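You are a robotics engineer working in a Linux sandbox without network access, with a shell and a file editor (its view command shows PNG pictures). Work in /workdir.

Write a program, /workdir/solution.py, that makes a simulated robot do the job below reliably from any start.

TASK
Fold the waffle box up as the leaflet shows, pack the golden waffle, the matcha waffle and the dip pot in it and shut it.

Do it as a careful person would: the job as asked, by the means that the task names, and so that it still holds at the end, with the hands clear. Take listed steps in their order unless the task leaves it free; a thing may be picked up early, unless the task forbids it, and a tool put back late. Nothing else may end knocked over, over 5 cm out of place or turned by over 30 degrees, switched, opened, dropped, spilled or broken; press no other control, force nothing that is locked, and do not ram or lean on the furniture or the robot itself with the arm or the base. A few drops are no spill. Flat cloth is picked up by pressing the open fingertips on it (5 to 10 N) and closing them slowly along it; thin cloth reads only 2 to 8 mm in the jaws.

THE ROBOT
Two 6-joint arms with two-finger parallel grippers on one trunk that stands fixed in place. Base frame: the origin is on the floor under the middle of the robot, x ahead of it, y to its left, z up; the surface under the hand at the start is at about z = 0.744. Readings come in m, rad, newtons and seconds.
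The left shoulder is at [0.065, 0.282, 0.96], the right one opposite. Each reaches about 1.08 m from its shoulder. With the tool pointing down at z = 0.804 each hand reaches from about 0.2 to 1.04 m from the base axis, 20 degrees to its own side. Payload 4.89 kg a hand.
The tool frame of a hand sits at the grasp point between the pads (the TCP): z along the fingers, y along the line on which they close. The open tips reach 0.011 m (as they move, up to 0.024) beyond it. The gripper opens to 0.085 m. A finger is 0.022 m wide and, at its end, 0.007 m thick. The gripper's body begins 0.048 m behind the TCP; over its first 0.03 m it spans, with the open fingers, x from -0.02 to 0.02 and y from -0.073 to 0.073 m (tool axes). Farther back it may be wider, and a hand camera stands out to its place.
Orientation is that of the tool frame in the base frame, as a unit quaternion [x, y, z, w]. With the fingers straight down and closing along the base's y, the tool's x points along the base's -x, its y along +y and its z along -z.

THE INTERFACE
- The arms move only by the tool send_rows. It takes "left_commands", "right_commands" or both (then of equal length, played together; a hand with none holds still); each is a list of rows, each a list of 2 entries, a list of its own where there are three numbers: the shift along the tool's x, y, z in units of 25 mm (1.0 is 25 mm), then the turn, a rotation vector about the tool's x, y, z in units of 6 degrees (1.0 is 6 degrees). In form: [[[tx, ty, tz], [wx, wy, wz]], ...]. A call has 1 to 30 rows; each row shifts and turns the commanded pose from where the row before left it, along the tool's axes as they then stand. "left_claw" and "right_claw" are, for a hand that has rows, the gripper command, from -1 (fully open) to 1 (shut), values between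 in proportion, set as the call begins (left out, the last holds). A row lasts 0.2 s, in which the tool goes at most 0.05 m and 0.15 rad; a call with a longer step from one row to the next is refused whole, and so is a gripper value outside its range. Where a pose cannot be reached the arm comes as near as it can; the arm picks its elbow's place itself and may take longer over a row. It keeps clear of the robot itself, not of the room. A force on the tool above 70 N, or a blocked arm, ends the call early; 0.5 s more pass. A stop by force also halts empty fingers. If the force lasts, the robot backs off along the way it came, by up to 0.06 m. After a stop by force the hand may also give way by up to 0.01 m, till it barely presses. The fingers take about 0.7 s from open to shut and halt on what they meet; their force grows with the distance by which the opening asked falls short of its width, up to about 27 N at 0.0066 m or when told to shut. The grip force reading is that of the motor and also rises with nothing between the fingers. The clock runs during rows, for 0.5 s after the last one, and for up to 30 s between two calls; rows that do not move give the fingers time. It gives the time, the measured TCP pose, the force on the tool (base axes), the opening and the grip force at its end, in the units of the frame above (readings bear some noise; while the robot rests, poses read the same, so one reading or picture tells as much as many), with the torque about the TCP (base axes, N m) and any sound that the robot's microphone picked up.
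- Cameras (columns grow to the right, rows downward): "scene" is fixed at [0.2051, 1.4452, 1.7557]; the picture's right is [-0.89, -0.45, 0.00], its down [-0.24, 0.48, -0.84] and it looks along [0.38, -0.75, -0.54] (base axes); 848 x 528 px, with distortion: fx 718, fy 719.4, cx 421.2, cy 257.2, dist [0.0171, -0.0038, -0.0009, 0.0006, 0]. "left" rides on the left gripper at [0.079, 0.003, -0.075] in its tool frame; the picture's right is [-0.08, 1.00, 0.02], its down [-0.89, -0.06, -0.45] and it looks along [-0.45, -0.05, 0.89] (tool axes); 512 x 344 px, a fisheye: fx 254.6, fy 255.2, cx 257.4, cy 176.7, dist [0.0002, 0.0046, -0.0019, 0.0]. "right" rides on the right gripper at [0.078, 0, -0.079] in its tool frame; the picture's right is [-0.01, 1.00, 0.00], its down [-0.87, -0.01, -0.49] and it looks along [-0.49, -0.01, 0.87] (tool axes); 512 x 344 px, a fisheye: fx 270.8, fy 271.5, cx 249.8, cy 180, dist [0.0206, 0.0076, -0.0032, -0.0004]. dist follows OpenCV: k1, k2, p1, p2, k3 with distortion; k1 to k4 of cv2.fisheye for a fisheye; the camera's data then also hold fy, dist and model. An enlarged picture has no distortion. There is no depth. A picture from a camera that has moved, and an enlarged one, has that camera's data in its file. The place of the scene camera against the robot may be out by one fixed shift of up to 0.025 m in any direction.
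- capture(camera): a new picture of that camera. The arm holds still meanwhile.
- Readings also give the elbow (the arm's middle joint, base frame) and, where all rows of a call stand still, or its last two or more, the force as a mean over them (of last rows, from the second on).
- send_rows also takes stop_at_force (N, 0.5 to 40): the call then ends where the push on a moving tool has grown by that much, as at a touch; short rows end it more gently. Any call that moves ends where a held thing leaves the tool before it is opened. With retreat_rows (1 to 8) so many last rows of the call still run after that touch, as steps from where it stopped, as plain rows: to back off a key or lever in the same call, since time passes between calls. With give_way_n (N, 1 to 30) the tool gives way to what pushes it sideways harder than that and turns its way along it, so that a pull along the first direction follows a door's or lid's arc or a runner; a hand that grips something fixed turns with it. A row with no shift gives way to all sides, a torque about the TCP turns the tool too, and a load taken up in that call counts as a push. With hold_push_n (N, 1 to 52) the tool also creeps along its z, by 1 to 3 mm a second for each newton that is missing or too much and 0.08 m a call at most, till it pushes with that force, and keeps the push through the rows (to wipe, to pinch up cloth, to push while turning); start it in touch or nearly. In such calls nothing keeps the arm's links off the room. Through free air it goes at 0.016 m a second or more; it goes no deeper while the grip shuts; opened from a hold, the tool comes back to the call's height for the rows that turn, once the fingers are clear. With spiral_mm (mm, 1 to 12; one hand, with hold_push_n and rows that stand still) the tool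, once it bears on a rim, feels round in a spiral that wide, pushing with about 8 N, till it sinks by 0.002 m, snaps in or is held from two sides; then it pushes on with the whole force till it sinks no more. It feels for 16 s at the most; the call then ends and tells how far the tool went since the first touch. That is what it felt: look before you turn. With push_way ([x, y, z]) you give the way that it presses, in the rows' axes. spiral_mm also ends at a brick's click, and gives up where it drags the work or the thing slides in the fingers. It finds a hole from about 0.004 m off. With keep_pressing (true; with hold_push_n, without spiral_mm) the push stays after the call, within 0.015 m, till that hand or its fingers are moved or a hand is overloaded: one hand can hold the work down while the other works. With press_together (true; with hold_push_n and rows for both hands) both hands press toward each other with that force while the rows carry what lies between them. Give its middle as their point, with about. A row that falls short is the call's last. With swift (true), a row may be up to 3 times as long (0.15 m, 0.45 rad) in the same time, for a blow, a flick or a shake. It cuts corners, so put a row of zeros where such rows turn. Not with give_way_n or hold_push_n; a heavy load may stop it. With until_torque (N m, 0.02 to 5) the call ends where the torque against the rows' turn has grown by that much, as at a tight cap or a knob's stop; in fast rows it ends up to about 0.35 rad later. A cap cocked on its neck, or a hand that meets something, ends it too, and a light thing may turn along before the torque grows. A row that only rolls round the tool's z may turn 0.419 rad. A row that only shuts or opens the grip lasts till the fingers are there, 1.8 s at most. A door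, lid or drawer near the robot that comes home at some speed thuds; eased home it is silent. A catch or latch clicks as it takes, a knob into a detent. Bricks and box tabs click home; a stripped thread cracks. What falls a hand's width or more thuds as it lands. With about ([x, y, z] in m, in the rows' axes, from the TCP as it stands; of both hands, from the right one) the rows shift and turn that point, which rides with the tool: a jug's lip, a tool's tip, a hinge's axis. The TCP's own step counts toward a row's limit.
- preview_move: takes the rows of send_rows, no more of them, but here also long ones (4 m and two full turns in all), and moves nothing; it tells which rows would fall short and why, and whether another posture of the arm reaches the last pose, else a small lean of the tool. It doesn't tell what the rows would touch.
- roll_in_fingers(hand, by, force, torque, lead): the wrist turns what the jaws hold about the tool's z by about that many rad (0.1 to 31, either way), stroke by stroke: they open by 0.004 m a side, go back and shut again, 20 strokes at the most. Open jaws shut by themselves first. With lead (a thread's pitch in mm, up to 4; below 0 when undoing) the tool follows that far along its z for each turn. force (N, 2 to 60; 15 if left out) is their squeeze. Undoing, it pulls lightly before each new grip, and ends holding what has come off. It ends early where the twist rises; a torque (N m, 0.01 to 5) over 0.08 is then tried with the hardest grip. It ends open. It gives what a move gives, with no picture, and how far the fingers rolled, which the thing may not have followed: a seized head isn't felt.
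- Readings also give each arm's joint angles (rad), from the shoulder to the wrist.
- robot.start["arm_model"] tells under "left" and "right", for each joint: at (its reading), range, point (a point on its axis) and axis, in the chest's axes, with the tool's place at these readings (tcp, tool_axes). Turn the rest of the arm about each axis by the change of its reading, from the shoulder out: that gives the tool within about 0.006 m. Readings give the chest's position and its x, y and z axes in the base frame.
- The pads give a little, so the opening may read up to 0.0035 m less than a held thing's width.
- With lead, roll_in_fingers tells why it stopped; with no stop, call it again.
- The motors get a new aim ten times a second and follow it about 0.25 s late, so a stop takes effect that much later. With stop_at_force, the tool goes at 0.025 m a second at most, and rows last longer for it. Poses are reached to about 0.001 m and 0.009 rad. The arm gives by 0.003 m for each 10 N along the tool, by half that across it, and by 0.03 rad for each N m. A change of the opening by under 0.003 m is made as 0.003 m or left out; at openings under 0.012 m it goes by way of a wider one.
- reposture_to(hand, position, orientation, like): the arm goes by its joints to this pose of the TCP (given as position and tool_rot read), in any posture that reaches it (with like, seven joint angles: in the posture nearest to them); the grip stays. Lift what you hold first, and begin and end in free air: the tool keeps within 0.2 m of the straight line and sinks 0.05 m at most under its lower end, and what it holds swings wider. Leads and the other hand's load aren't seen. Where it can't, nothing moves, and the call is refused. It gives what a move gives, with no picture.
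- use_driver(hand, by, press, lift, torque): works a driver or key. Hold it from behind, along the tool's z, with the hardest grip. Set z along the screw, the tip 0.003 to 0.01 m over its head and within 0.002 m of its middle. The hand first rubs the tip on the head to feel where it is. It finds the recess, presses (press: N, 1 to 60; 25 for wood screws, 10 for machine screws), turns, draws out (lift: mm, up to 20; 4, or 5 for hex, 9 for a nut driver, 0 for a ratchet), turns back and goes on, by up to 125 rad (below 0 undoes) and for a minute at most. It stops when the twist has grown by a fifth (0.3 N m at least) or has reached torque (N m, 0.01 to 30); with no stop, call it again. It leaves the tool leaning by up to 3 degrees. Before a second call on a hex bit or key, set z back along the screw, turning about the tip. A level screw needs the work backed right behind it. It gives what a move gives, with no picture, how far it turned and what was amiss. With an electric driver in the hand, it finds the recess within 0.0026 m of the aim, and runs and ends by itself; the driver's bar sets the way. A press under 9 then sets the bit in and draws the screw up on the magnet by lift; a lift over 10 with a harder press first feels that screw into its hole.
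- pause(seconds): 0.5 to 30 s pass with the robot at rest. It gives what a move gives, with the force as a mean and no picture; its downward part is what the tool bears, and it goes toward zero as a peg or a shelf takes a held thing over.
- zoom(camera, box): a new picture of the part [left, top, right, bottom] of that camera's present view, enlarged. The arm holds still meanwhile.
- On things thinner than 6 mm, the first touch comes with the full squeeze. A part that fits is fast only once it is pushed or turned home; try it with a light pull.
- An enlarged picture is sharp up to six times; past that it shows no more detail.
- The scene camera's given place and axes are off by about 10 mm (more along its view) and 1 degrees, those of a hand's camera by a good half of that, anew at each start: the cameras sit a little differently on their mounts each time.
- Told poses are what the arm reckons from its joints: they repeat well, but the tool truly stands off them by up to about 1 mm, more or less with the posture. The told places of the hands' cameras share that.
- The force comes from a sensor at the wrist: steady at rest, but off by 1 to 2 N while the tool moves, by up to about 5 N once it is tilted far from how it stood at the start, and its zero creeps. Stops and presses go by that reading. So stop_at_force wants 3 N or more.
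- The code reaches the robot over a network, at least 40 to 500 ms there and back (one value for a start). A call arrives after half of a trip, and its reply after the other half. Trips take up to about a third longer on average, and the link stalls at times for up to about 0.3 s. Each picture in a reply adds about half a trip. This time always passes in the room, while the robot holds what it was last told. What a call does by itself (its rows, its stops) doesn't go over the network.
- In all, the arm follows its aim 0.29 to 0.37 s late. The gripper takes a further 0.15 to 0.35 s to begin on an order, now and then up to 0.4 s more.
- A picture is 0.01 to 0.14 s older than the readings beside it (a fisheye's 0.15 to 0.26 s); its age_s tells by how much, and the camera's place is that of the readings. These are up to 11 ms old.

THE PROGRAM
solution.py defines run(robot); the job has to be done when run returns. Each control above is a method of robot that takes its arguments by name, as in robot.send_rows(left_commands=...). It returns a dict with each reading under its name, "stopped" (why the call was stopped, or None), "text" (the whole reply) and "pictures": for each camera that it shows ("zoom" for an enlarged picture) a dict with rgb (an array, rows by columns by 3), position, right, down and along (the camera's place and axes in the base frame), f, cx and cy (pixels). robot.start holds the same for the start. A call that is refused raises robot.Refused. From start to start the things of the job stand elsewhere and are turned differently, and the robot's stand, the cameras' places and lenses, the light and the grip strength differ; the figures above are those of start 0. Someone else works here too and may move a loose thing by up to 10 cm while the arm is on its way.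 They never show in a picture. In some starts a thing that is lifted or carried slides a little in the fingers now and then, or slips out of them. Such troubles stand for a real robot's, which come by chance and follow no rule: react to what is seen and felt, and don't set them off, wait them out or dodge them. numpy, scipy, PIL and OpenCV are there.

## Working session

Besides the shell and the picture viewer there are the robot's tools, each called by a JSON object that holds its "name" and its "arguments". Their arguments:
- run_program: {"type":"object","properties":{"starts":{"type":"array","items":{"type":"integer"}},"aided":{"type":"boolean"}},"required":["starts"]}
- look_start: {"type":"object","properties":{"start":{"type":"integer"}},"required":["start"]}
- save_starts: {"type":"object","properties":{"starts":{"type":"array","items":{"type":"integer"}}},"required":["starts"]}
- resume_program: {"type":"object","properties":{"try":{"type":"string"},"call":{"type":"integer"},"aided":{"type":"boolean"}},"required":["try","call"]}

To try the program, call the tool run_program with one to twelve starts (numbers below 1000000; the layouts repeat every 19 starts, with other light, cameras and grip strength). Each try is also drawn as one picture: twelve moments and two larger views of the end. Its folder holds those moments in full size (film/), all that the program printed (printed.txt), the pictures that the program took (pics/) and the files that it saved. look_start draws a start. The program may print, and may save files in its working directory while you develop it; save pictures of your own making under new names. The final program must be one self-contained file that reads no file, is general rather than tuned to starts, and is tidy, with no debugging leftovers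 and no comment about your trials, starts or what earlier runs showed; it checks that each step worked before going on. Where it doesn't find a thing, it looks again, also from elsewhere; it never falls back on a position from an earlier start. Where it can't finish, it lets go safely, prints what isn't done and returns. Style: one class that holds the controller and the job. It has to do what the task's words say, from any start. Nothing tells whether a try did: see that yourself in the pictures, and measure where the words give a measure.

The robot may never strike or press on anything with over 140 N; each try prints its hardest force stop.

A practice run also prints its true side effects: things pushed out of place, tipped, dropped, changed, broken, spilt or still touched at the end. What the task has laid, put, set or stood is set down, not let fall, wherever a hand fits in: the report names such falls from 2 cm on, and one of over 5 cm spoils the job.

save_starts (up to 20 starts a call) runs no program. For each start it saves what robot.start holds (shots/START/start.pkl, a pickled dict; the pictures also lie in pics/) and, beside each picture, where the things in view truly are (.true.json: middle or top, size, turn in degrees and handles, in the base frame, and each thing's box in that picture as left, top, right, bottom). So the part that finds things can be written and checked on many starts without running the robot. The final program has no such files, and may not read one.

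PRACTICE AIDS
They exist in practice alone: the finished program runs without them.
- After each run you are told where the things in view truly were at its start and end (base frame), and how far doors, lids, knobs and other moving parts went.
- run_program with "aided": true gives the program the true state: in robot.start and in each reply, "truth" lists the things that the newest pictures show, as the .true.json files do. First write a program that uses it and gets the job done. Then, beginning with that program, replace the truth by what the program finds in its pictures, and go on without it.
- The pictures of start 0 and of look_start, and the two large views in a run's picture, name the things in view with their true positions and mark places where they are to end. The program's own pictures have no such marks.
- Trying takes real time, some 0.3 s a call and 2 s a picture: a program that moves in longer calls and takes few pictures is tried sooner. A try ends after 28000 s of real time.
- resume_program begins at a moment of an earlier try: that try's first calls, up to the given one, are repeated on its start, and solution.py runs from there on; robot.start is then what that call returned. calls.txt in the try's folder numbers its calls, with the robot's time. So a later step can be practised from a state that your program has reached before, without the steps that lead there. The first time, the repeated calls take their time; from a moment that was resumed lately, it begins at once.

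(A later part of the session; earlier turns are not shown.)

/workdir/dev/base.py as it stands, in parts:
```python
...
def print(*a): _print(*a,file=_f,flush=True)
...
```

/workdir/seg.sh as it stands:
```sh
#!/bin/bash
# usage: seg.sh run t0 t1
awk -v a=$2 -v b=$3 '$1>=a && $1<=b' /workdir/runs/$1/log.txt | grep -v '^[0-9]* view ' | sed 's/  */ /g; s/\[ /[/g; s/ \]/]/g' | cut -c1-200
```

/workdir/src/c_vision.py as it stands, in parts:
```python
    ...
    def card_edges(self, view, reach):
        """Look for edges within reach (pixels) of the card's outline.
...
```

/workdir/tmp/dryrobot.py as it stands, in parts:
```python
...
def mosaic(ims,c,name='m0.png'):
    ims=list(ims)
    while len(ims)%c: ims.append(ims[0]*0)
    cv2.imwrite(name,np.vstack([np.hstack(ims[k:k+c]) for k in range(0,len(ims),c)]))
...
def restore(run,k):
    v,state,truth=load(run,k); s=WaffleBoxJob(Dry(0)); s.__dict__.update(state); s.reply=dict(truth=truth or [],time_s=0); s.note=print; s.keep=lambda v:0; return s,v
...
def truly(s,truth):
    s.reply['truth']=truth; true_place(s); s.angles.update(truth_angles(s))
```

```bash
cd /workdir && ./seg.sh 061_start103 1835 1965 | grep -v resync | cut -c1-150; for s in 95 96 98; do grep -E 'press . at' runs/061_start$s/log.txt | tail -2 | sed 's/  */ /g' | cut -c1-110; done; grep -E '^(19[0-9][0-9]) view' runs/061_start103/log.txt; cat > tmp/a2.py <<'EOF'
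exec(open('/workdir/tmp/dryrobot.py').read())
ims=[]
for run,k in [a.split(':') for a in sys.argv[1:]]:
    s,v=restore('%s_start%s'%tuple(run.split('_')),int(k)); 
    try: truly(s,s.reply['truth'])
    except Exception: pass
    s.card_edges(v,2); px,us,fo=s.edges
    im=cv2.resize(np.uint8(np.clip(v.rgb*1.15,0,255))[...,::-1],None,fx=1.75,fy=1.75,interpolation=cv2.INTER_CUBIC)
    for p,u,f in zip(px,us,fo):
        if u: cv2.circle(im,tuple(np.int32(((p+.5)*1.75-.5)*16).tolist()),20,(0,255,0) if f else (0,0,255),-1,cv2.LINE_AA,4)
    ims.append(im); print(us.sum(),fo.sum())
mosaic(ims,2)
EOF
python3 tmp/a2.py 061_108:23 061_108:24 061_103:84 061_103:85
```

```text
1835 packed [46.6 46.6 24.] d: true-est [-0.2 -0.4 -0.1] yaw -44 t0 [48 48 25]
1835 at [50. 1.2 3. -90.1]
1835 STEP shut ('back wall', 'lid', 'flap')
1835 team right room 25 cost 8 hold 1
1860 press l at [4.3 -64.6 61.4] err [-2. -0.5 4.6] F [0.8 0.6 9.5] w0.0 true-est [0.3 -1.5 -0.6] yaw 0.4 t0
1870 fit_box share 0.63 n 326 [729.6 175.6 745.1 183.6] true-est [-0.5 -1.4 -0.6] yaw 0.4 t0 F 58/? LW 91/? RW 100/97 BW 33/30 L 2/?
1877 fit_box share 0.68 n 680 [730.4 175.6 745.1 183.6] true-est [0.3 -1.4 -0.6] yaw 0.4 t0 F 57/58 LW 91/? RW 98/? BW 30/30 L 4/?
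1890 sw r [-68.7 157.1] F [3. 0.5] L=33.1 LF=58.7
1909 sw r [239.6 121.7] F [0.7 -0.4] L=10.9 LF=51.1 RBE=85.2
1921 fit_box share 0.61 n 309 [729.9 175.4 745.1 183.6] true-est [-0.2 -1.6 -0.6] yaw 0.4 t0 F 51/? LW 91/? RW 99/97 BW 35/31 L 7/?
1930 fit_box share 0.64 n 629 [730.4 175.6 745.1 183.5] true-est [0.4 -1.5 -0.6] yaw 0.5 t0 F 52/51 LW 92/? RW 98/? BW 36/31 L 6/?
1930 CHECK back wall BW=31.3
1930 team right room 25 cost 0 hold 1
1952 press l at [-1. -65.9 64.4] err [-1.7 -0.3 3.6] F [1.1 1.6 10.6] w0.0 true-est [0.4 -1.5 -0.6] yaw 0.5 t0
1962 fit_box share 0.65 n 317 [729.8 176. 745.1 183.6] true-est [-0.3 -1. -0.6] yaw 0.4 t0 F 51/51 LW 92/? RW 99/97 BW 34/? L 9/?
2062 press r at [ 4.9 -63.8 61.9] err [0.3 0.5 5.1] F [-1.8 -0.5 9.4] w0.0 true-est [-0.3 0.2 0.3] yaw -0.6 t0
2154 press r at [ 0.1 -65.3 65.3] err [0.7 0.4 4.4] F [2.5 0.9 9.3] w0.0 true-est [-0.2 -0.9 0.3] yaw -0.6 t0
1971 press l at [-54.6 -65. 60.9] err [-0.5 -0.7 4.4] F [1.2 0.2 8.6] w0.0 true-est [ 1.3 0.3 -1.4] yaw 0.6 t0
2083 press l at [ 3.8 -65.4 62.5] err [-0.6 -0.9 2.9] F [2.1 0.8 9.2] w0.0 true-est [-0. -1.1 -1.4] yaw -0.4 t
1981 press r at [-55.5 -63.8 61.8] err [-0.1 0.6 5.5] F [-1.6 0.5 9.4] w0.0 true-est [ 0.7 -0.9 -0.5] yaw 0.1 
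2099 press r at [ 3.8 -65. 63.4] err [-0.2 0.3 5.1] F [-1.1 0.2 9.2] w0.0 true-est [ 0.5 -0.9 -0.5] yaw 0.1 t0
1921 view 82 right
1930 view 83 right
1962 view 84 right
1970 view 85 right
280 167
323 171
310 176
336 165
```

View /workdir/tmp/m0.png

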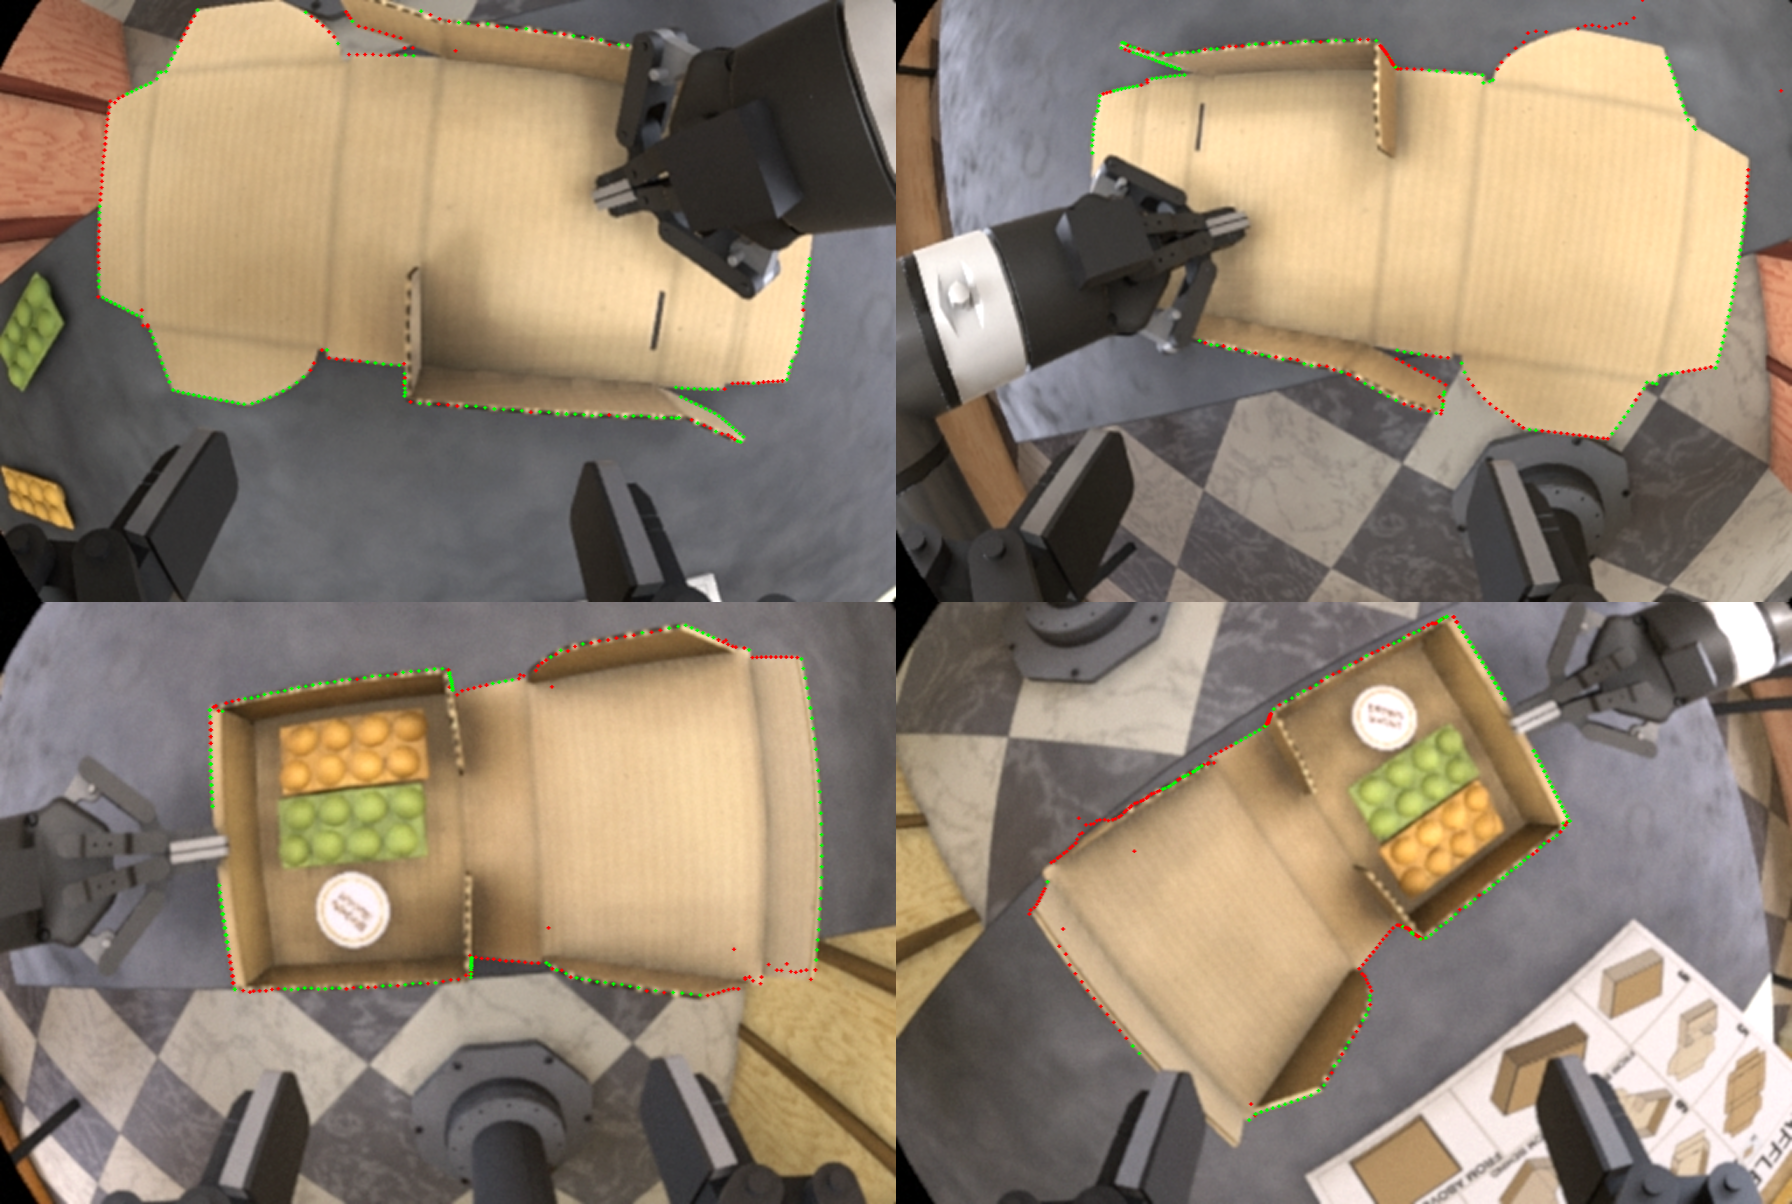

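```bash
cd /workdir && wc -l src/*.py && cat build.sh && cat src/a_model.py src/b_motion.py
```

```text
   321 src/a_model.py
   197 src/b_motion.py
   445 src/c_vision.py
   193 src/d_plan.py
    74 src/dbg.py
   183 src/e_fold.py
   323 src/f_pack.py
    61 src/g_run.py
  1797 total
#!/bin/bash
cd /workdir
if [ "$1" = final ]; then cat src/[a-z]_*.py | grep -v '#dbg$' > solution.py
else cat src/[a-z]_*.py src/dbg.py "$@" > solution.py; fi
python3 -m py_compile solution.py
"""Fold a card waffle box, pack two waffles and a dip pot in it and shut it.

Lengths are in mm, angles in degrees and forces in N. Poses are 4 x 4 matrices. A place is
(x, y, z, yaw). The box frame has its origin on the table under the middle of the box's floor,
with y toward the lid and z up.
"""
from contextlib import suppress
from itertools import product
from types import SimpleNamespace

import cv2
import numpy as np
from numpy.linalg import inv, norm
from scipy.optimize import least_squares
from scipy.spatial.transform import Rotation

X, Y, Z = np.eye(3)
DOWN = np.diag([-1.0, 1.0, -1.0])
HANDS = ('left', 'right')
OTHER = {'left': 'right', 'right': 'left'}
MIRROR = {'left': np.array([1.0, -1.0, 1.0]), 'right': np.ones(3)}
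ARM_BASE = np.array([60.0, -420.0, 960.0])  # of the right arm; the left one is its mirror image
TIP = np.array([0.0, 0.0, 24.2])  # middle of the shut fingertips, in the tool frame
OPEN = 85.0
TABLE_GUESS = 744.0
REST_HEIGHT = 1160.0  # a hand at this height is above the leaflet and the counter
LEAFLET_WIDTH, LEAFLET_LENGTH, LEAFLET_SLOPE = 420.0, 304.0, 60.0
FOODS = ('golden waffle', 'matcha waffle', 'dip pot')
POT_HEIGHT, WAFFLE_HEIGHT = 24.0, 21.0
RIM_HEIGHTS = dict(zip(FOODS, (8.0, 8.0, POT_HEIGHT)))  # where each food is widest
PACKING_SPAN = 80.0  # the lid's wings come down this far to either side of the box's middle
FRONT, BACK = ('front wall', 'wall top', 'inner wall'), ('back wall', 'lid', 'flap')
# Where a finger may hold the box down, and how hard.
ON_FLOOR = SimpleNamespace(spots=np.array([*product((-25, 0, 25), (-35, 0, 35), (3,))]), force=50)
ON_LID = SimpleNamespace(spots=np.array([*product((-25, 0, 25), (175, 200, 220), (3,))]), force=50)
ON_WALL = SimpleNamespace(spots=np.array([*product((-50, 0, 50), (-72.5,), (56.5,))]), force=10)
GRIPS = np.array([*product(range(0, 51, 10), (0, -8, 8), (0, 180))])  # lean, cant and roll of a hand on a food
FLAT_FOCUS, FLAT_MIDDLE = 200, np.array([300, 200])  # pixels, of a hand's view without distortion


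def cos(angle):
    return np.cos(np.radians(angle))


def sin(angle):
    return np.sin(np.radians(angle))


def vec(*values):
    return np.array(values, float)


def unit(v):
    return v / norm(v, axis=-1, keepdims=True)


def heading(v):
    return np.degrees(np.arctan2(v[..., 1], v[..., 0]))


def wrap(angle, period=360):
    return (angle + period / 2) % period - period / 2


def turn(axis, angle):
    return cv2.Rodrigues(axis * (np.radians(angle) / norm(axis)))[0]


def rigid(position, rotation=np.eye(3)):
    pose = np.eye(4)
    pose[:3, :3], pose[:3, 3] = rotation, position
    return pose


def level(place):
    return rigid(place[:3], turn(Z, place[3]))


def apply(pose, points):
    return points @ pose[:3, :3].T + pose[:3, 3]


def tool(point, rotation, spot=TIP):
    """The tool pose that puts this spot of the tool at the point."""
    return rigid(point - rotation @ spot, rotation)


def tip_length(width):
    """How far the fingertips reach beyond the TCP at this opening."""
    return np.sqrt(57.5 ** 2 - (width / 2 - 5.7) ** 2) - 33


def fingertip(point, normal, rotation):
    """The pose in which the shut fingers just touch a face with this normal, over the point."""
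    return tool(point + normal * (abs(normal @ rotation[:, :2]) @ (11, 7)), rotation)


def working_spot(way, width):
    """The lowest point of the shut fingers' middle, or of the outer pad when they are open."""
    return np.r_[np.clip(-20 * way.grip[2, :2], -1, 1) * (11, 7), tip_length(width)] + way.grip[0] * width / 2


def stroke(way, rows, width=0):
    """Tool poses for rows of (distance outside a crease, height, outward tilt of the hand)."""
    return [way.frame @ tool(vec(out, 0, up), turn(Y, tilt) @ way.grip, working_spot(way, width))
            for out, up, tilt in rows]


def chain(*links):
    """(distance outside a crease, height) at the end of links of (length, angle) from it."""
    return sum((length * vec(cos(angle), sin(angle)) for length, angle in links), vec(0, 1.5))


def scooping(lengths, bends):
    """Stroke rows that keep a fingertip under the end of a chain of panels as it bends through these angles."""
    steps = np.cumsum(np.concatenate([np.linspace(a, b, 7) for a, b in zip(bends, bends[1:])]), axis=1)
    return [(*chain(*zip(lengths, angles), (1.5, angles[-1] - 90)), 55) for angles in steps]


def blank_panels():
    """Each panel's parent and its outline on the flat blank; the first edge is its crease.

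    The floor and the back wall both take their angles from the table, about the crease between them.
    From a floor that is tipped up, the back wall may slope down to a lid that lies flat.
    """
    def both(*half):
        return [(-half[0][0], half[0][1]), *half, *[(-x, y) for x, y in half[:0:-1]]]

    panels = {
        'floor': (None, both((91.5, 76.5), (91.5, -76.5))),
        'front wall': ('floor', both((92.6, -76.5), (92.6, -129.6))),
        'wall top': ('front wall', both((92.6, -129.6), (92.6, -136.3))),
        'inner wall': ('wall top', both((88.5, -136.3), (85.5, -187.7), (67, -187.7), (65, -190.8),
                                        (36, -190.8), (34, -187.7))),
        'back wall': (None, both((91, 76.5), (91, 129.7))),
        'lid': ('back wall', both((86.8, 129.7), (86.8, 272.6))),
        'flap': ('lid', both((81.3, 272.6), (69.8, 316.5))),
    }
    side = [(91.5, -73.3), (91.5, 73.3), (143.5, 73.3), (143.5, -73.3)]
    ear = [(94.2, 73.3), (142, 73.3), (142, 113.5), (132.2, 133.2), (94.2, 133.2)]
    wing = [(86.8, 265.3), (86.8, 136), (95, 137.5), (104.3, 143.2), (113, 152.8), (122, 166.5),
            (130.8, 184.5), (130.8, 248)]
    for word, sx in (('left', -1), ('right', 1)):
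        panels[word + ' side'] = ('floor', side * vec(sx, 1))
        panels[word + ' front ear'] = (word + ' side', ear * vec(sx, -1))
        panels[word + ' back ear'] = (word + ' side', ear * vec(sx, 1))
        panels[word + ' wing'] = ('lid', wing * vec(sx, 1))
    made = {}
    for name, (parent, outline) in panels.items():
        corners = np.c_[outline, np.full(len(outline), 1.5)]
        out = unit(np.cross(corners[1] - corners[0], Z))
        sense = np.sign((corners.mean(0) - corners[0]) @ out)
        rim, normals = [], []
        for a, b in zip(corners, np.roll(corners, -1, 0)):
            count = int(norm(b - a) / 4.5)
            rim += [a + (b - a) * (k + 0.5) / count for k in range(count)]
            normals += [-sense * unit(np.cross(b - a, Z))] * count
        mask = cv2.fillPoly(np.zeros((700, 700), np.uint8), [np.int32(corners[:, :2] + 350.5)], 1)
        made[name] = SimpleNamespace(parent=parent, corners=corners, hinge=corners[:2].mean(0),
                                     out=sense * out, axis=sense * np.cross(out, Z), rim=np.array(rim),
                                     normals=np.array(normals), mask=mask > 0)
    for panel in made.values():
        panel.cut = np.all([norm(panel.rim - a, axis=1) + norm(panel.rim - b, axis=1) > norm(a - b) + 1e-6
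                            for a, b, *_ in (other.corners for other in made.values())], 0)
    return made


PANELS = blank_panels()
HOLDS = [tool(0, turn(Z, bearing) @ turn(Y, tilt) @ turn(Z, roll) @ DOWN, TIP - 11 * cos(roll) * X)
         for bearing, tilt, roll in product(range(0, 360, 30), (20, 30, 40, 50), (0, 180))]


def panel_poses(box, angles):
    """What takes each panel from the flat blank to where it is at these fold angles."""
    sag = min(0, max(angles.get('back wall', 0), -angles.get('floor', 0)))
    poses = {None: box @ rigid(-53.2 * sin(sag) * Z)}
    for name, panel in PANELS.items():
        rotation = turn(panel.axis, angles.get(name, 0) - sag * (name == 'lid'))
        poses[name] = poses[panel.parent] @ tool(panel.hinge, rotation, panel.hinge)
    del poses[None]
    return poses


def wrist_axes(position, z):
    """Wrist centre, outward and sideways axes of the arm's plane, and the last link's axis."""
    wrist = position - 242 * z
    v = wrist - ARM_BASE
    pan = heading(v) - np.degrees(np.arcsin(134 / np.maximum(norm(v[:, :2], axis=1), 135)))
    out = np.c_[cos(pan), sin(pan), 0 * pan]
    side = np.cross(Z, out)
    return wrist, out, side, unit(np.cross(z, side))


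def stances(hand, poses):
    """Poses as (position, direction of the fingers, roll of the last joint)."""
    x, z, position = (poses[:, :3, k] * MIRROR[hand] for k in (0, 2, 3))
    back = -wrist_axes(position, z)[3]
    roll = np.degrees(np.arctan2((np.cross(back, x) * z).sum(1), (back * x).sum(1)))
    return np.c_[poses[:, :3, 3], poses[:, :3, 2], roll]


def stance_poses(hand, rows):
    z, roll = unit(rows[:, 3:6]) * MIRROR[hand], rows[:, 6:]
    back = -wrist_axes(rows[:, :3] * MIRROR[hand], z)[3]
    x, z = (back * cos(roll) + np.cross(z, back) * sin(roll)) * MIRROR[hand], z * MIRROR[hand]
    poses = np.tile(np.eye(4), (len(rows), 1, 1))
    poses[:, :3] = np.stack([x, np.cross(z, x), z, rows[:, :3]], 2)
    return poses


def arm_shape(hand, poses, width, load=()):
    """Balls round the arm at each pose (the fingers' first), and what it has to spare in reach."""
    poses = np.reshape(poses, (-1, 4, 4))
    z, position = (poses[:, :3, k] * MIRROR[hand] for k in (2, 3))
    wrist, out, side, link = wrist_axes(position, z)
    knuckle = wrist - 100 * link
    cuff = knuckle - 127 * side
    far, high = ((cuff - ARM_BASE) * out).sum(1), cuff[:, 2] - ARM_BASE[2]
    span = np.hypot(far, high)
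    rise = np.arctan2(high, far) + np.arccos(np.clip((26961 + span ** 2) / (850 * span), -1, 1))
    elbow = ARM_BASE + 425 * (np.cos(rise)[:, None] * out + np.sin(rise)[:, None] * Z) + 7 * side
    tip, half = tip_length(width), width / 2
    gripper = [((0, s * (half + 4), tip - 8), (0, s * (half + 12), tip - 36), 12, 3) for s in (-1, 1)]
    gripper += [((0, s * (half + 17), tip - 53), (0, s * (47 + half / 4), tip - 90), 17, 3) for s in (-1, 1)]
    gripper += [((0, -17, -80), (0, 17, -80), 29, 2), ((-40, 0, -112), (-40, 0, -95), 21, 2),
                ((0, 0, -112), (0, 0, -130), 40, 2), ((55, 0, -112), (82, 0, -99), 20, 2), *load]
    arm = [(position - 155 * z, wrist - 28 * z, 42, 5), (wrist + 10 * link, knuckle - 28 * link, 43, 5),
           (knuckle, cuff - 35 * side, 43, 6), (cuff, elbow, 43, 11), (elbow, elbow + 160 * side, 70, 3),
           (elbow + 131 * side, ARM_BASE + 150 * side, 60, 8)]
    local = np.concatenate([np.linspace(a, b, n) for a, b, _, n in gripper])
    centres = [local @ poses[:, :3, :3].transpose(0, 2, 1) + poses[:, None, :3, 3]]
    centres += [np.linspace(a, b, n, axis=1) * MIRROR[hand] for a, b, _, n in arm]
    radii = np.concatenate([[radius] * n for _, _, radius, n in gripper + arm])
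    spare = np.minimum(np.minimum(810 - span, span - 200), 2 * (172 - abs(stances(hand, poses)[:, 6])))
    return SimpleNamespace(centres=np.concatenate(centres, 1), radii=radii, spare=spare)


def arm_gaps(shape, other):
    """The least distance from each pose of one arm to any pose of the other."""
    a, b = shape.centres, other.centres.reshape(-1, 3)
    squares = (a * a).sum(2)[..., None] + (b * b).sum(1) - 2 * a @ b.T
    gaps = np.sqrt(np.maximum(squares, 0)) - np.tile(other.radii, len(other.centres))
    return (gaps.min(2) - shape.radii).min(1)


def block_gaps(points, blocks):
    """The distance of each point from the nearest block, given as (pose, half sizes)."""
    gaps = np.full(points.shape[:-1], 1e3)
    for pose, half in blocks:
        beyond = abs((points - pose[:3, 3]) @ pose[:3, :3]) - half
        gaps = np.minimum(gaps, norm(np.maximum(beyond, 0), axis=-1) + np.minimum(beyond.max(-1), 0))
    return gaps


def project(lens, eye, points):
    """Pixels of points, for a camera with this lens at the pose eye."""
    x, y, z = np.moveaxis((points - eye[:3, 3]) @ eye[:3, :3], -1, 0)
    k = lens.get('dist')
    if lens.get('model') == 'fisheye':
        radius = np.hypot(x, y) + 1e-9
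        theta = np.minimum(np.arctan2(radius, z), 1.4)
        scale = theta * np.polyval([k[3], k[2], k[1], k[0], 1], theta ** 2) / radius
        u, v = x * scale, y * scale
    else:
        u, v = (np.clip(c / np.maximum(z, 1), -1.5, 1.5) for c in (x, y))
        if k is not None:
            r2 = u * u + v * v
            scale = np.polyval([k[4], k[1], k[0], 1], r2)
            u, v = (u * scale + 2 * k[2] * u * v + k[3] * (r2 + 2 * u * u),
                    v * scale + 2 * k[3] * u * v + k[2] * (r2 + 2 * v * v))
    return np.stack([lens['f'] * u + lens['cx'], lens.get('fy', lens['f']) * v + lens['cy']], -1)


def flat_pixels(points):
    """Pixels without distortion of points in a camera's frame."""
    return FLAT_FOCUS * points[:, :2] / np.maximum(points[:, 2:], 10) + FLAT_MIDDLE


def sample(image, pixels):
    """The image's values between its pixels."""
    grid = np.float32(pixels).reshape(-1, pixels.shape[-2], 2)
    values = cv2.remap(image, grid, None, cv2.INTER_LINEAR, borderMode=cv2.BORDER_REPLICATE)
    return values.reshape(pixels.shape[:-1] + image.shape[2:])


class WaffleBoxJob:
    """The controller and the job. A step that goes wrong raises RuntimeError."""

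    def __init__(self, robot):
        self.robot = robot
        self.reply = robot.start
        self.aim = {hand: self.pose(hand) for hand in HANDS}
        self.grip = {hand: self.width(hand) for hand in HANDS}
        self.tare = {hand: np.zeros(3) for hand in HANDS}
        self.lens, self.mount = {}, {}
        self.trim = {camera: np.eye(4) for camera in HANDS + ('scene',)}
        self.place = vec(0, 0, TABLE_GUESS, 0)
        self.angles = dict.fromkeys(PANELS, 0)
        self.corner = None  # the table's front right corner, with x into the table
        self.leaflet = None  # the middle of the leaflet's lower edge, with x to its back
        self.foods = {}  # those on the table, with their places in the base frame
        self.packed = {}  # those in the box, with their places in its frame
        self.clicks = 0  # how many tabs were heard to go home
        self.carried = None  # the size of the food in the moving hand, and its pose in the tool frame
        self.subject = None  # what the present step works on
        self.retries = 0  # how often the present step has gone wrong
        self.holder = None  # the hand that holds the box down, and the spots that it stands among

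    @property
    def box(self):
        return level(self.place)

    @property
    def far(self):
        """1 if the box's x axis points away from the robot, with the lid on the left; else -1."""
        return np.sign(self.box[:2, 0] @ self.place[:2])

    @property
    def near(self):
        """Which side of the box is nearer to the robot."""
        return 'left' if self.far > 0 else 'right'
    # ------------------------------------------------------------------ moving

    def pose(self, hand):
        rotation = Rotation.from_quat(self.reply[hand + '_tool_rot']).as_matrix()
        return rigid(1000 * np.array(self.reply[hand + '_position']), rotation)

    def width(self, hand):
        return 1000 * self.reply[hand + '_gripper_width']

    def force(self, hand):
        """The force on the tool since it was last in free air, in the box's axes."""
        return (self.reply[hand + '_ft_force'] - self.tare[hand]) @ self.box[:3, :3]

    def spot(self, hand, spot=TIP):
        """Where a spot of the tool is, in the box frame."""
        return apply(inv(self.box) @ self.pose(hand), spot)

    def move(self, paths, step=40, grip=None, wait=1, **options):
        """Take the hands together through their lists of poses. Returns why they stopped, if so."""
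        self.grip.update(grip or {})
        tracks = {hand: [self.aim[hand]] for hand in paths}
        for goals in zip(*paths.values()):
            legs = [inv(track[-1]) @ goal for track, goal in zip(tracks.values(), goals)]
            legs = [(leg[:3, 3], Rotation.from_matrix(leg[:3, :3]).as_rotvec()) for leg in legs]
            count = 1 + int(max(max(norm(shift) / step, norm(spin) / 0.14) for shift, spin in legs))
            for track, (shift, spin) in zip(tracks.values(), legs):
                track += [track[-1] @ rigid(shift * t, Rotation.from_rotvec(spin * t).as_matrix())
                          for t in np.arange(1, count + 1) / count]
        for track in tracks.values():
            track += track[-1:] * wait
        for first in range(0, len(track) - 1, 30):
            call = dict(options)
            for hand in tracks:
                part = tracks[hand][first:first + 31]
                rows = [inv(a) @ b for a, b in zip(part, part[1:])]
                call[hand + '_commands'] = [
                    [np.round(row[:3, 3] / 25, 7).tolist(),
                     np.round(Rotation.from_matrix(row[:3, :3]).as_rotvec(degrees=True) / 6, 7).tolist()]
                    for row in rows]
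                if first == 0 and hand in (grip or {}):
                    call[hand + '_claw'] = float(np.clip(1 - 2 * grip[hand] / OPEN, -1, 1))
            try:
                self.reply = self.robot.send_rows(**call)
            except self.robot.Refused as refusal:
                return str(refusal)
            self.clicks += self.reply['text'].partition('heard:')[2].partition('\n')[0].count('click')
            self.heard_log()  #dbg
            stopped = self.reply['stopped'] or ('out of reach' if 'short by' in self.reply['text'] else None)
            for hand in tracks:
                self.aim[hand] = self.pose(hand) if stopped else tracks[hand][first:first + 31][-1]
            if stopped:
                self.keep_holding(paths)
                if 'left the tool' not in stopped:
                    return stopped
                done = first + np.argmin([norm(pose - self.aim[hand]) for pose in track[first:first + 31]])
                return self.move({hand: track[done:] for hand, track in tracks.items()}, step, grip, 0, **options)
        return None

    def keep_holding(self, moving):
        """A stop also ends the push of the hand that holds the box down; take that up again."""
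        if self.holder and self.holder.hand not in moving:
            hand = self.holder.hand
            if self.force(hand)[2] < self.holder.hold.force / 2:
                goal, self.aim[hand] = self.aim[hand], self.pose(hand)
                self.move({hand: [goal]}, step=4)

    def run_path(self, hand, path, width=None, **options):
        """Take one hand through poses in the box frame."""
        grip = None if width is None else {hand: width}
        stopped = self.move({hand: [self.box @ pose for pose in path]}, grip=grip, **options)
        if stopped:
            raise RuntimeError(f'the {hand} arm stopped: {stopped}')

    def nudge(self, hand, shift, **options):
        self.run_path(hand, [rigid(shift) @ inv(self.box) @ self.aim[hand]], **options)

    def set_grip(self, hand, width):
        self.move({hand: [self.aim[hand]]}, grip={hand: width}, wait=2 if abs(width - self.grip[hand]) < 30 else 4)

    def pause(self, seconds):
        self.reply = self.robot.pause(seconds=seconds)

    def leaflet_sheet(self):
        """The pose of the leaflet's middle, with x up the sheet and z out of its face."""
        return level(self.leaflet) @ rigid(0, turn(Y, -LEAFLET_SLOPE)) @ rigid(X * LEAFLET_LENGTH / 2)

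    def room_blocks(self):
        """Table, leaflet, counter and its shelf; until these are found, all as low as the leaflet."""
        if self.leaflet is None:
            return [(rigid((1300, 0, self.place[2])), vec(1000, 3000, LEAFLET_LENGTH * sin(LEAFLET_SLOPE)))]
        return [(rigid((0, 0, self.place[2] - 500)), vec(3000, 3000, 500)),
                (self.leaflet_sheet(), vec(LEAFLET_LENGTH, LEAFLET_WIDTH, 0) / 2 + 6),
                (level(self.corner) @ rigid((0, -500, 0)), vec(3000, 500, 370)),
                (level(self.corner) @ rigid((0, -500, 350)), vec(3000, 612, 28))]

    def card_blocks(self, **changes):
        poses = panel_poses(self.box, {**self.angles, **changes})
        return [(poses[name] @ rigid((panel.corners.min(0) + panel.corners.max(0)) / 2),
                 np.ptp(panel.corners, axis=0) / 2 + 1.5 * Z) for name, panel in PANELS.items()]

    def food_blocks(self):
        """The foods, but for the one that is being worked on."""
        return [(frame @ level(food.place) @ rigid(Z * food.size[2] / 2), food.size / 2)
                for frame, foods in ((np.eye(4), self.foods), (self.box, self.packed))
                for name, food in foods.items() if name != self.subject]

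    def shape(self, hand):
        return arm_shape(hand, self.pose(hand), self.width(hand))

    @staticmethod
    def clearance(shape, blocks, other=None, skip=0):
        """Room to spare at each pose of an arm, not counting its first balls (skip)."""
        gaps = (block_gaps(shape.centres[:, skip:], blocks) - shape.radii[skip:]).min(1)
        if other is not None:
            gaps = np.minimum(gaps, 0.6 * arm_gaps(shape, other))
        return np.minimum(gaps, shape.spare)

    def route(self, hand, goal, width):
        """Poses on a free way to the goal, with any food kept level, and the most by which they lack clearance."""
        start, end, rest = stances(hand, np.array([self.aim[hand], goal, self.rest_pose(hand)]))
        blocks = self.room_blocks() + self.card_blocks() + self.food_blocks()
        other = self.shape(OTHER[hand])
        random = np.random.default_rng(0)

        def raised(stance, height):
            return np.r_[stance[:2], max(stance[2], self.place[2] + height), stance[3:]]

        def ways():
            for height in (0, 120, 180, 250, 320):
                yield start, raised(start, height), raised(end, height), end
                for aside, share in product((0, 50, 100, 150) if self.carried else (), (0.75, 0.5, 0.25)):
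                    via = start + share * (end - start) + np.r_[turn(Z, self.corner[3]) @ X * aside, 0, 0, 0, 0]
                    yield start, raised(via, height), raised(end, height), end
            for _ in range(120):
                via = random.dirichlet((1, 1, 1)) @ np.array([start, end, rest])
                via += random.normal(size=7) * (60, 60, 40, 0.25, 0.25, 0, 30)
                heights = random.uniform(60, 280, 3)
                yield start, raised(start, heights[0]), raised(via, heights[1]), raised(end, heights[2]), end

        best = None
        for way in ways():
            rows = [start]
            for a, b in zip(way, way[1:]):
                steps = norm(b[:3] - a[:3]) / 38, norm(b[3:6] - a[3:6]) / 0.12, abs(b[6] - a[6]) / 7
                if max(steps) > 0:
                    rows += [*np.linspace(a, b, int(max(steps)) + 2)[1:], b]
            poses, load = stance_poses(hand, np.array(rows)), []
            if self.carried:
                held, half = self.carried.pose, np.ptp(self.carried.size[:2]) / 2
                load = [(*apply(held, vec((-half, 0, 12), (half, 0, 12))), 30, 3)]
                poses[:, :3, :3] = [turn(Z, yaw) @ held[:3, :3].T for yaw in heading((poses @ held)[:, :3, 0])]
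            gaps = self.clearance(arm_shape(hand, poses, width, load), blocks, other)
            count = np.arange(len(gaps))
            wanted = np.minimum(15, np.minimum(gaps[0] + 2 * count, gaps[-1] + 2 * count[::-1]))
            lack = (wanted - gaps).max()
            if self.carried and apply(inv(level(self.corner)), poses[:, :3, 3])[:, 0].min() < 25:
                lack = max(lack, 0) + 5
            if best is None or lack < best[1]:
                best = poses, lack
            if lack < 2:
                break
        return best

    def travel(self, hand, goal, width=None):
        """Go through free air to a pose in the base frame."""
        width = self.grip[hand] if width is None else width
        if width < self.grip[hand]:
            self.set_grip(hand, width)
        poses, lack = self.route(hand, goal, width)
        self.note('travel', hand, len(poses), 'lack %.1f' % lack) if lack > 2 else 0  #dbg
        if lack > 11:
            raise RuntimeError(f'the {hand} arm has no free way')
        stopped = self.move({hand: poses}, grip={hand: width}, wait=2)
        if stopped:
            raise RuntimeError(f'the {hand} arm stopped: {stopped}')
        miss = self.pose(hand) - goal
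        if norm(miss[:3, 3]) > 1.5 or norm(miss[:3, :3]) > 0.018:
            self.note('resync', hand, miss[:3, 3], '%.3f' % norm(miss[:3, :3]))  #dbg
            self.aim[hand] = self.pose(hand)
            self.move({hand: [goal]}, wait=2)
        self.tare[hand] = np.array(self.reply[hand + '_ft_force'])

    def rest_pose(self, hand):
        """A pose near the arm's base, swung as far from the box as the room allows."""
        base = ARM_BASE * MIRROR[hand]
        poses = []
        for swing in range(50 if hand == 'left' or self.corner is not None else 0, -30, -10):
            rotation = turn(Z, heading(self.place[:3] - base) - swing * MIRROR[hand][1])
            poses.append(rigid(base + rotation @ vec(420, 0, REST_HEIGHT - base[2]), rotation @ DOWN))
        gaps = self.clearance(arm_shape(hand, poses, OPEN), self.room_blocks())
        return poses[np.argmax(np.minimum(gaps, 60))]

    def park(self, hand):
        goal = self.rest_pose(hand)
        if norm(self.aim[hand][:3, 3] - goal[:3, 3]) > 30:
            self.travel(hand, goal)
```

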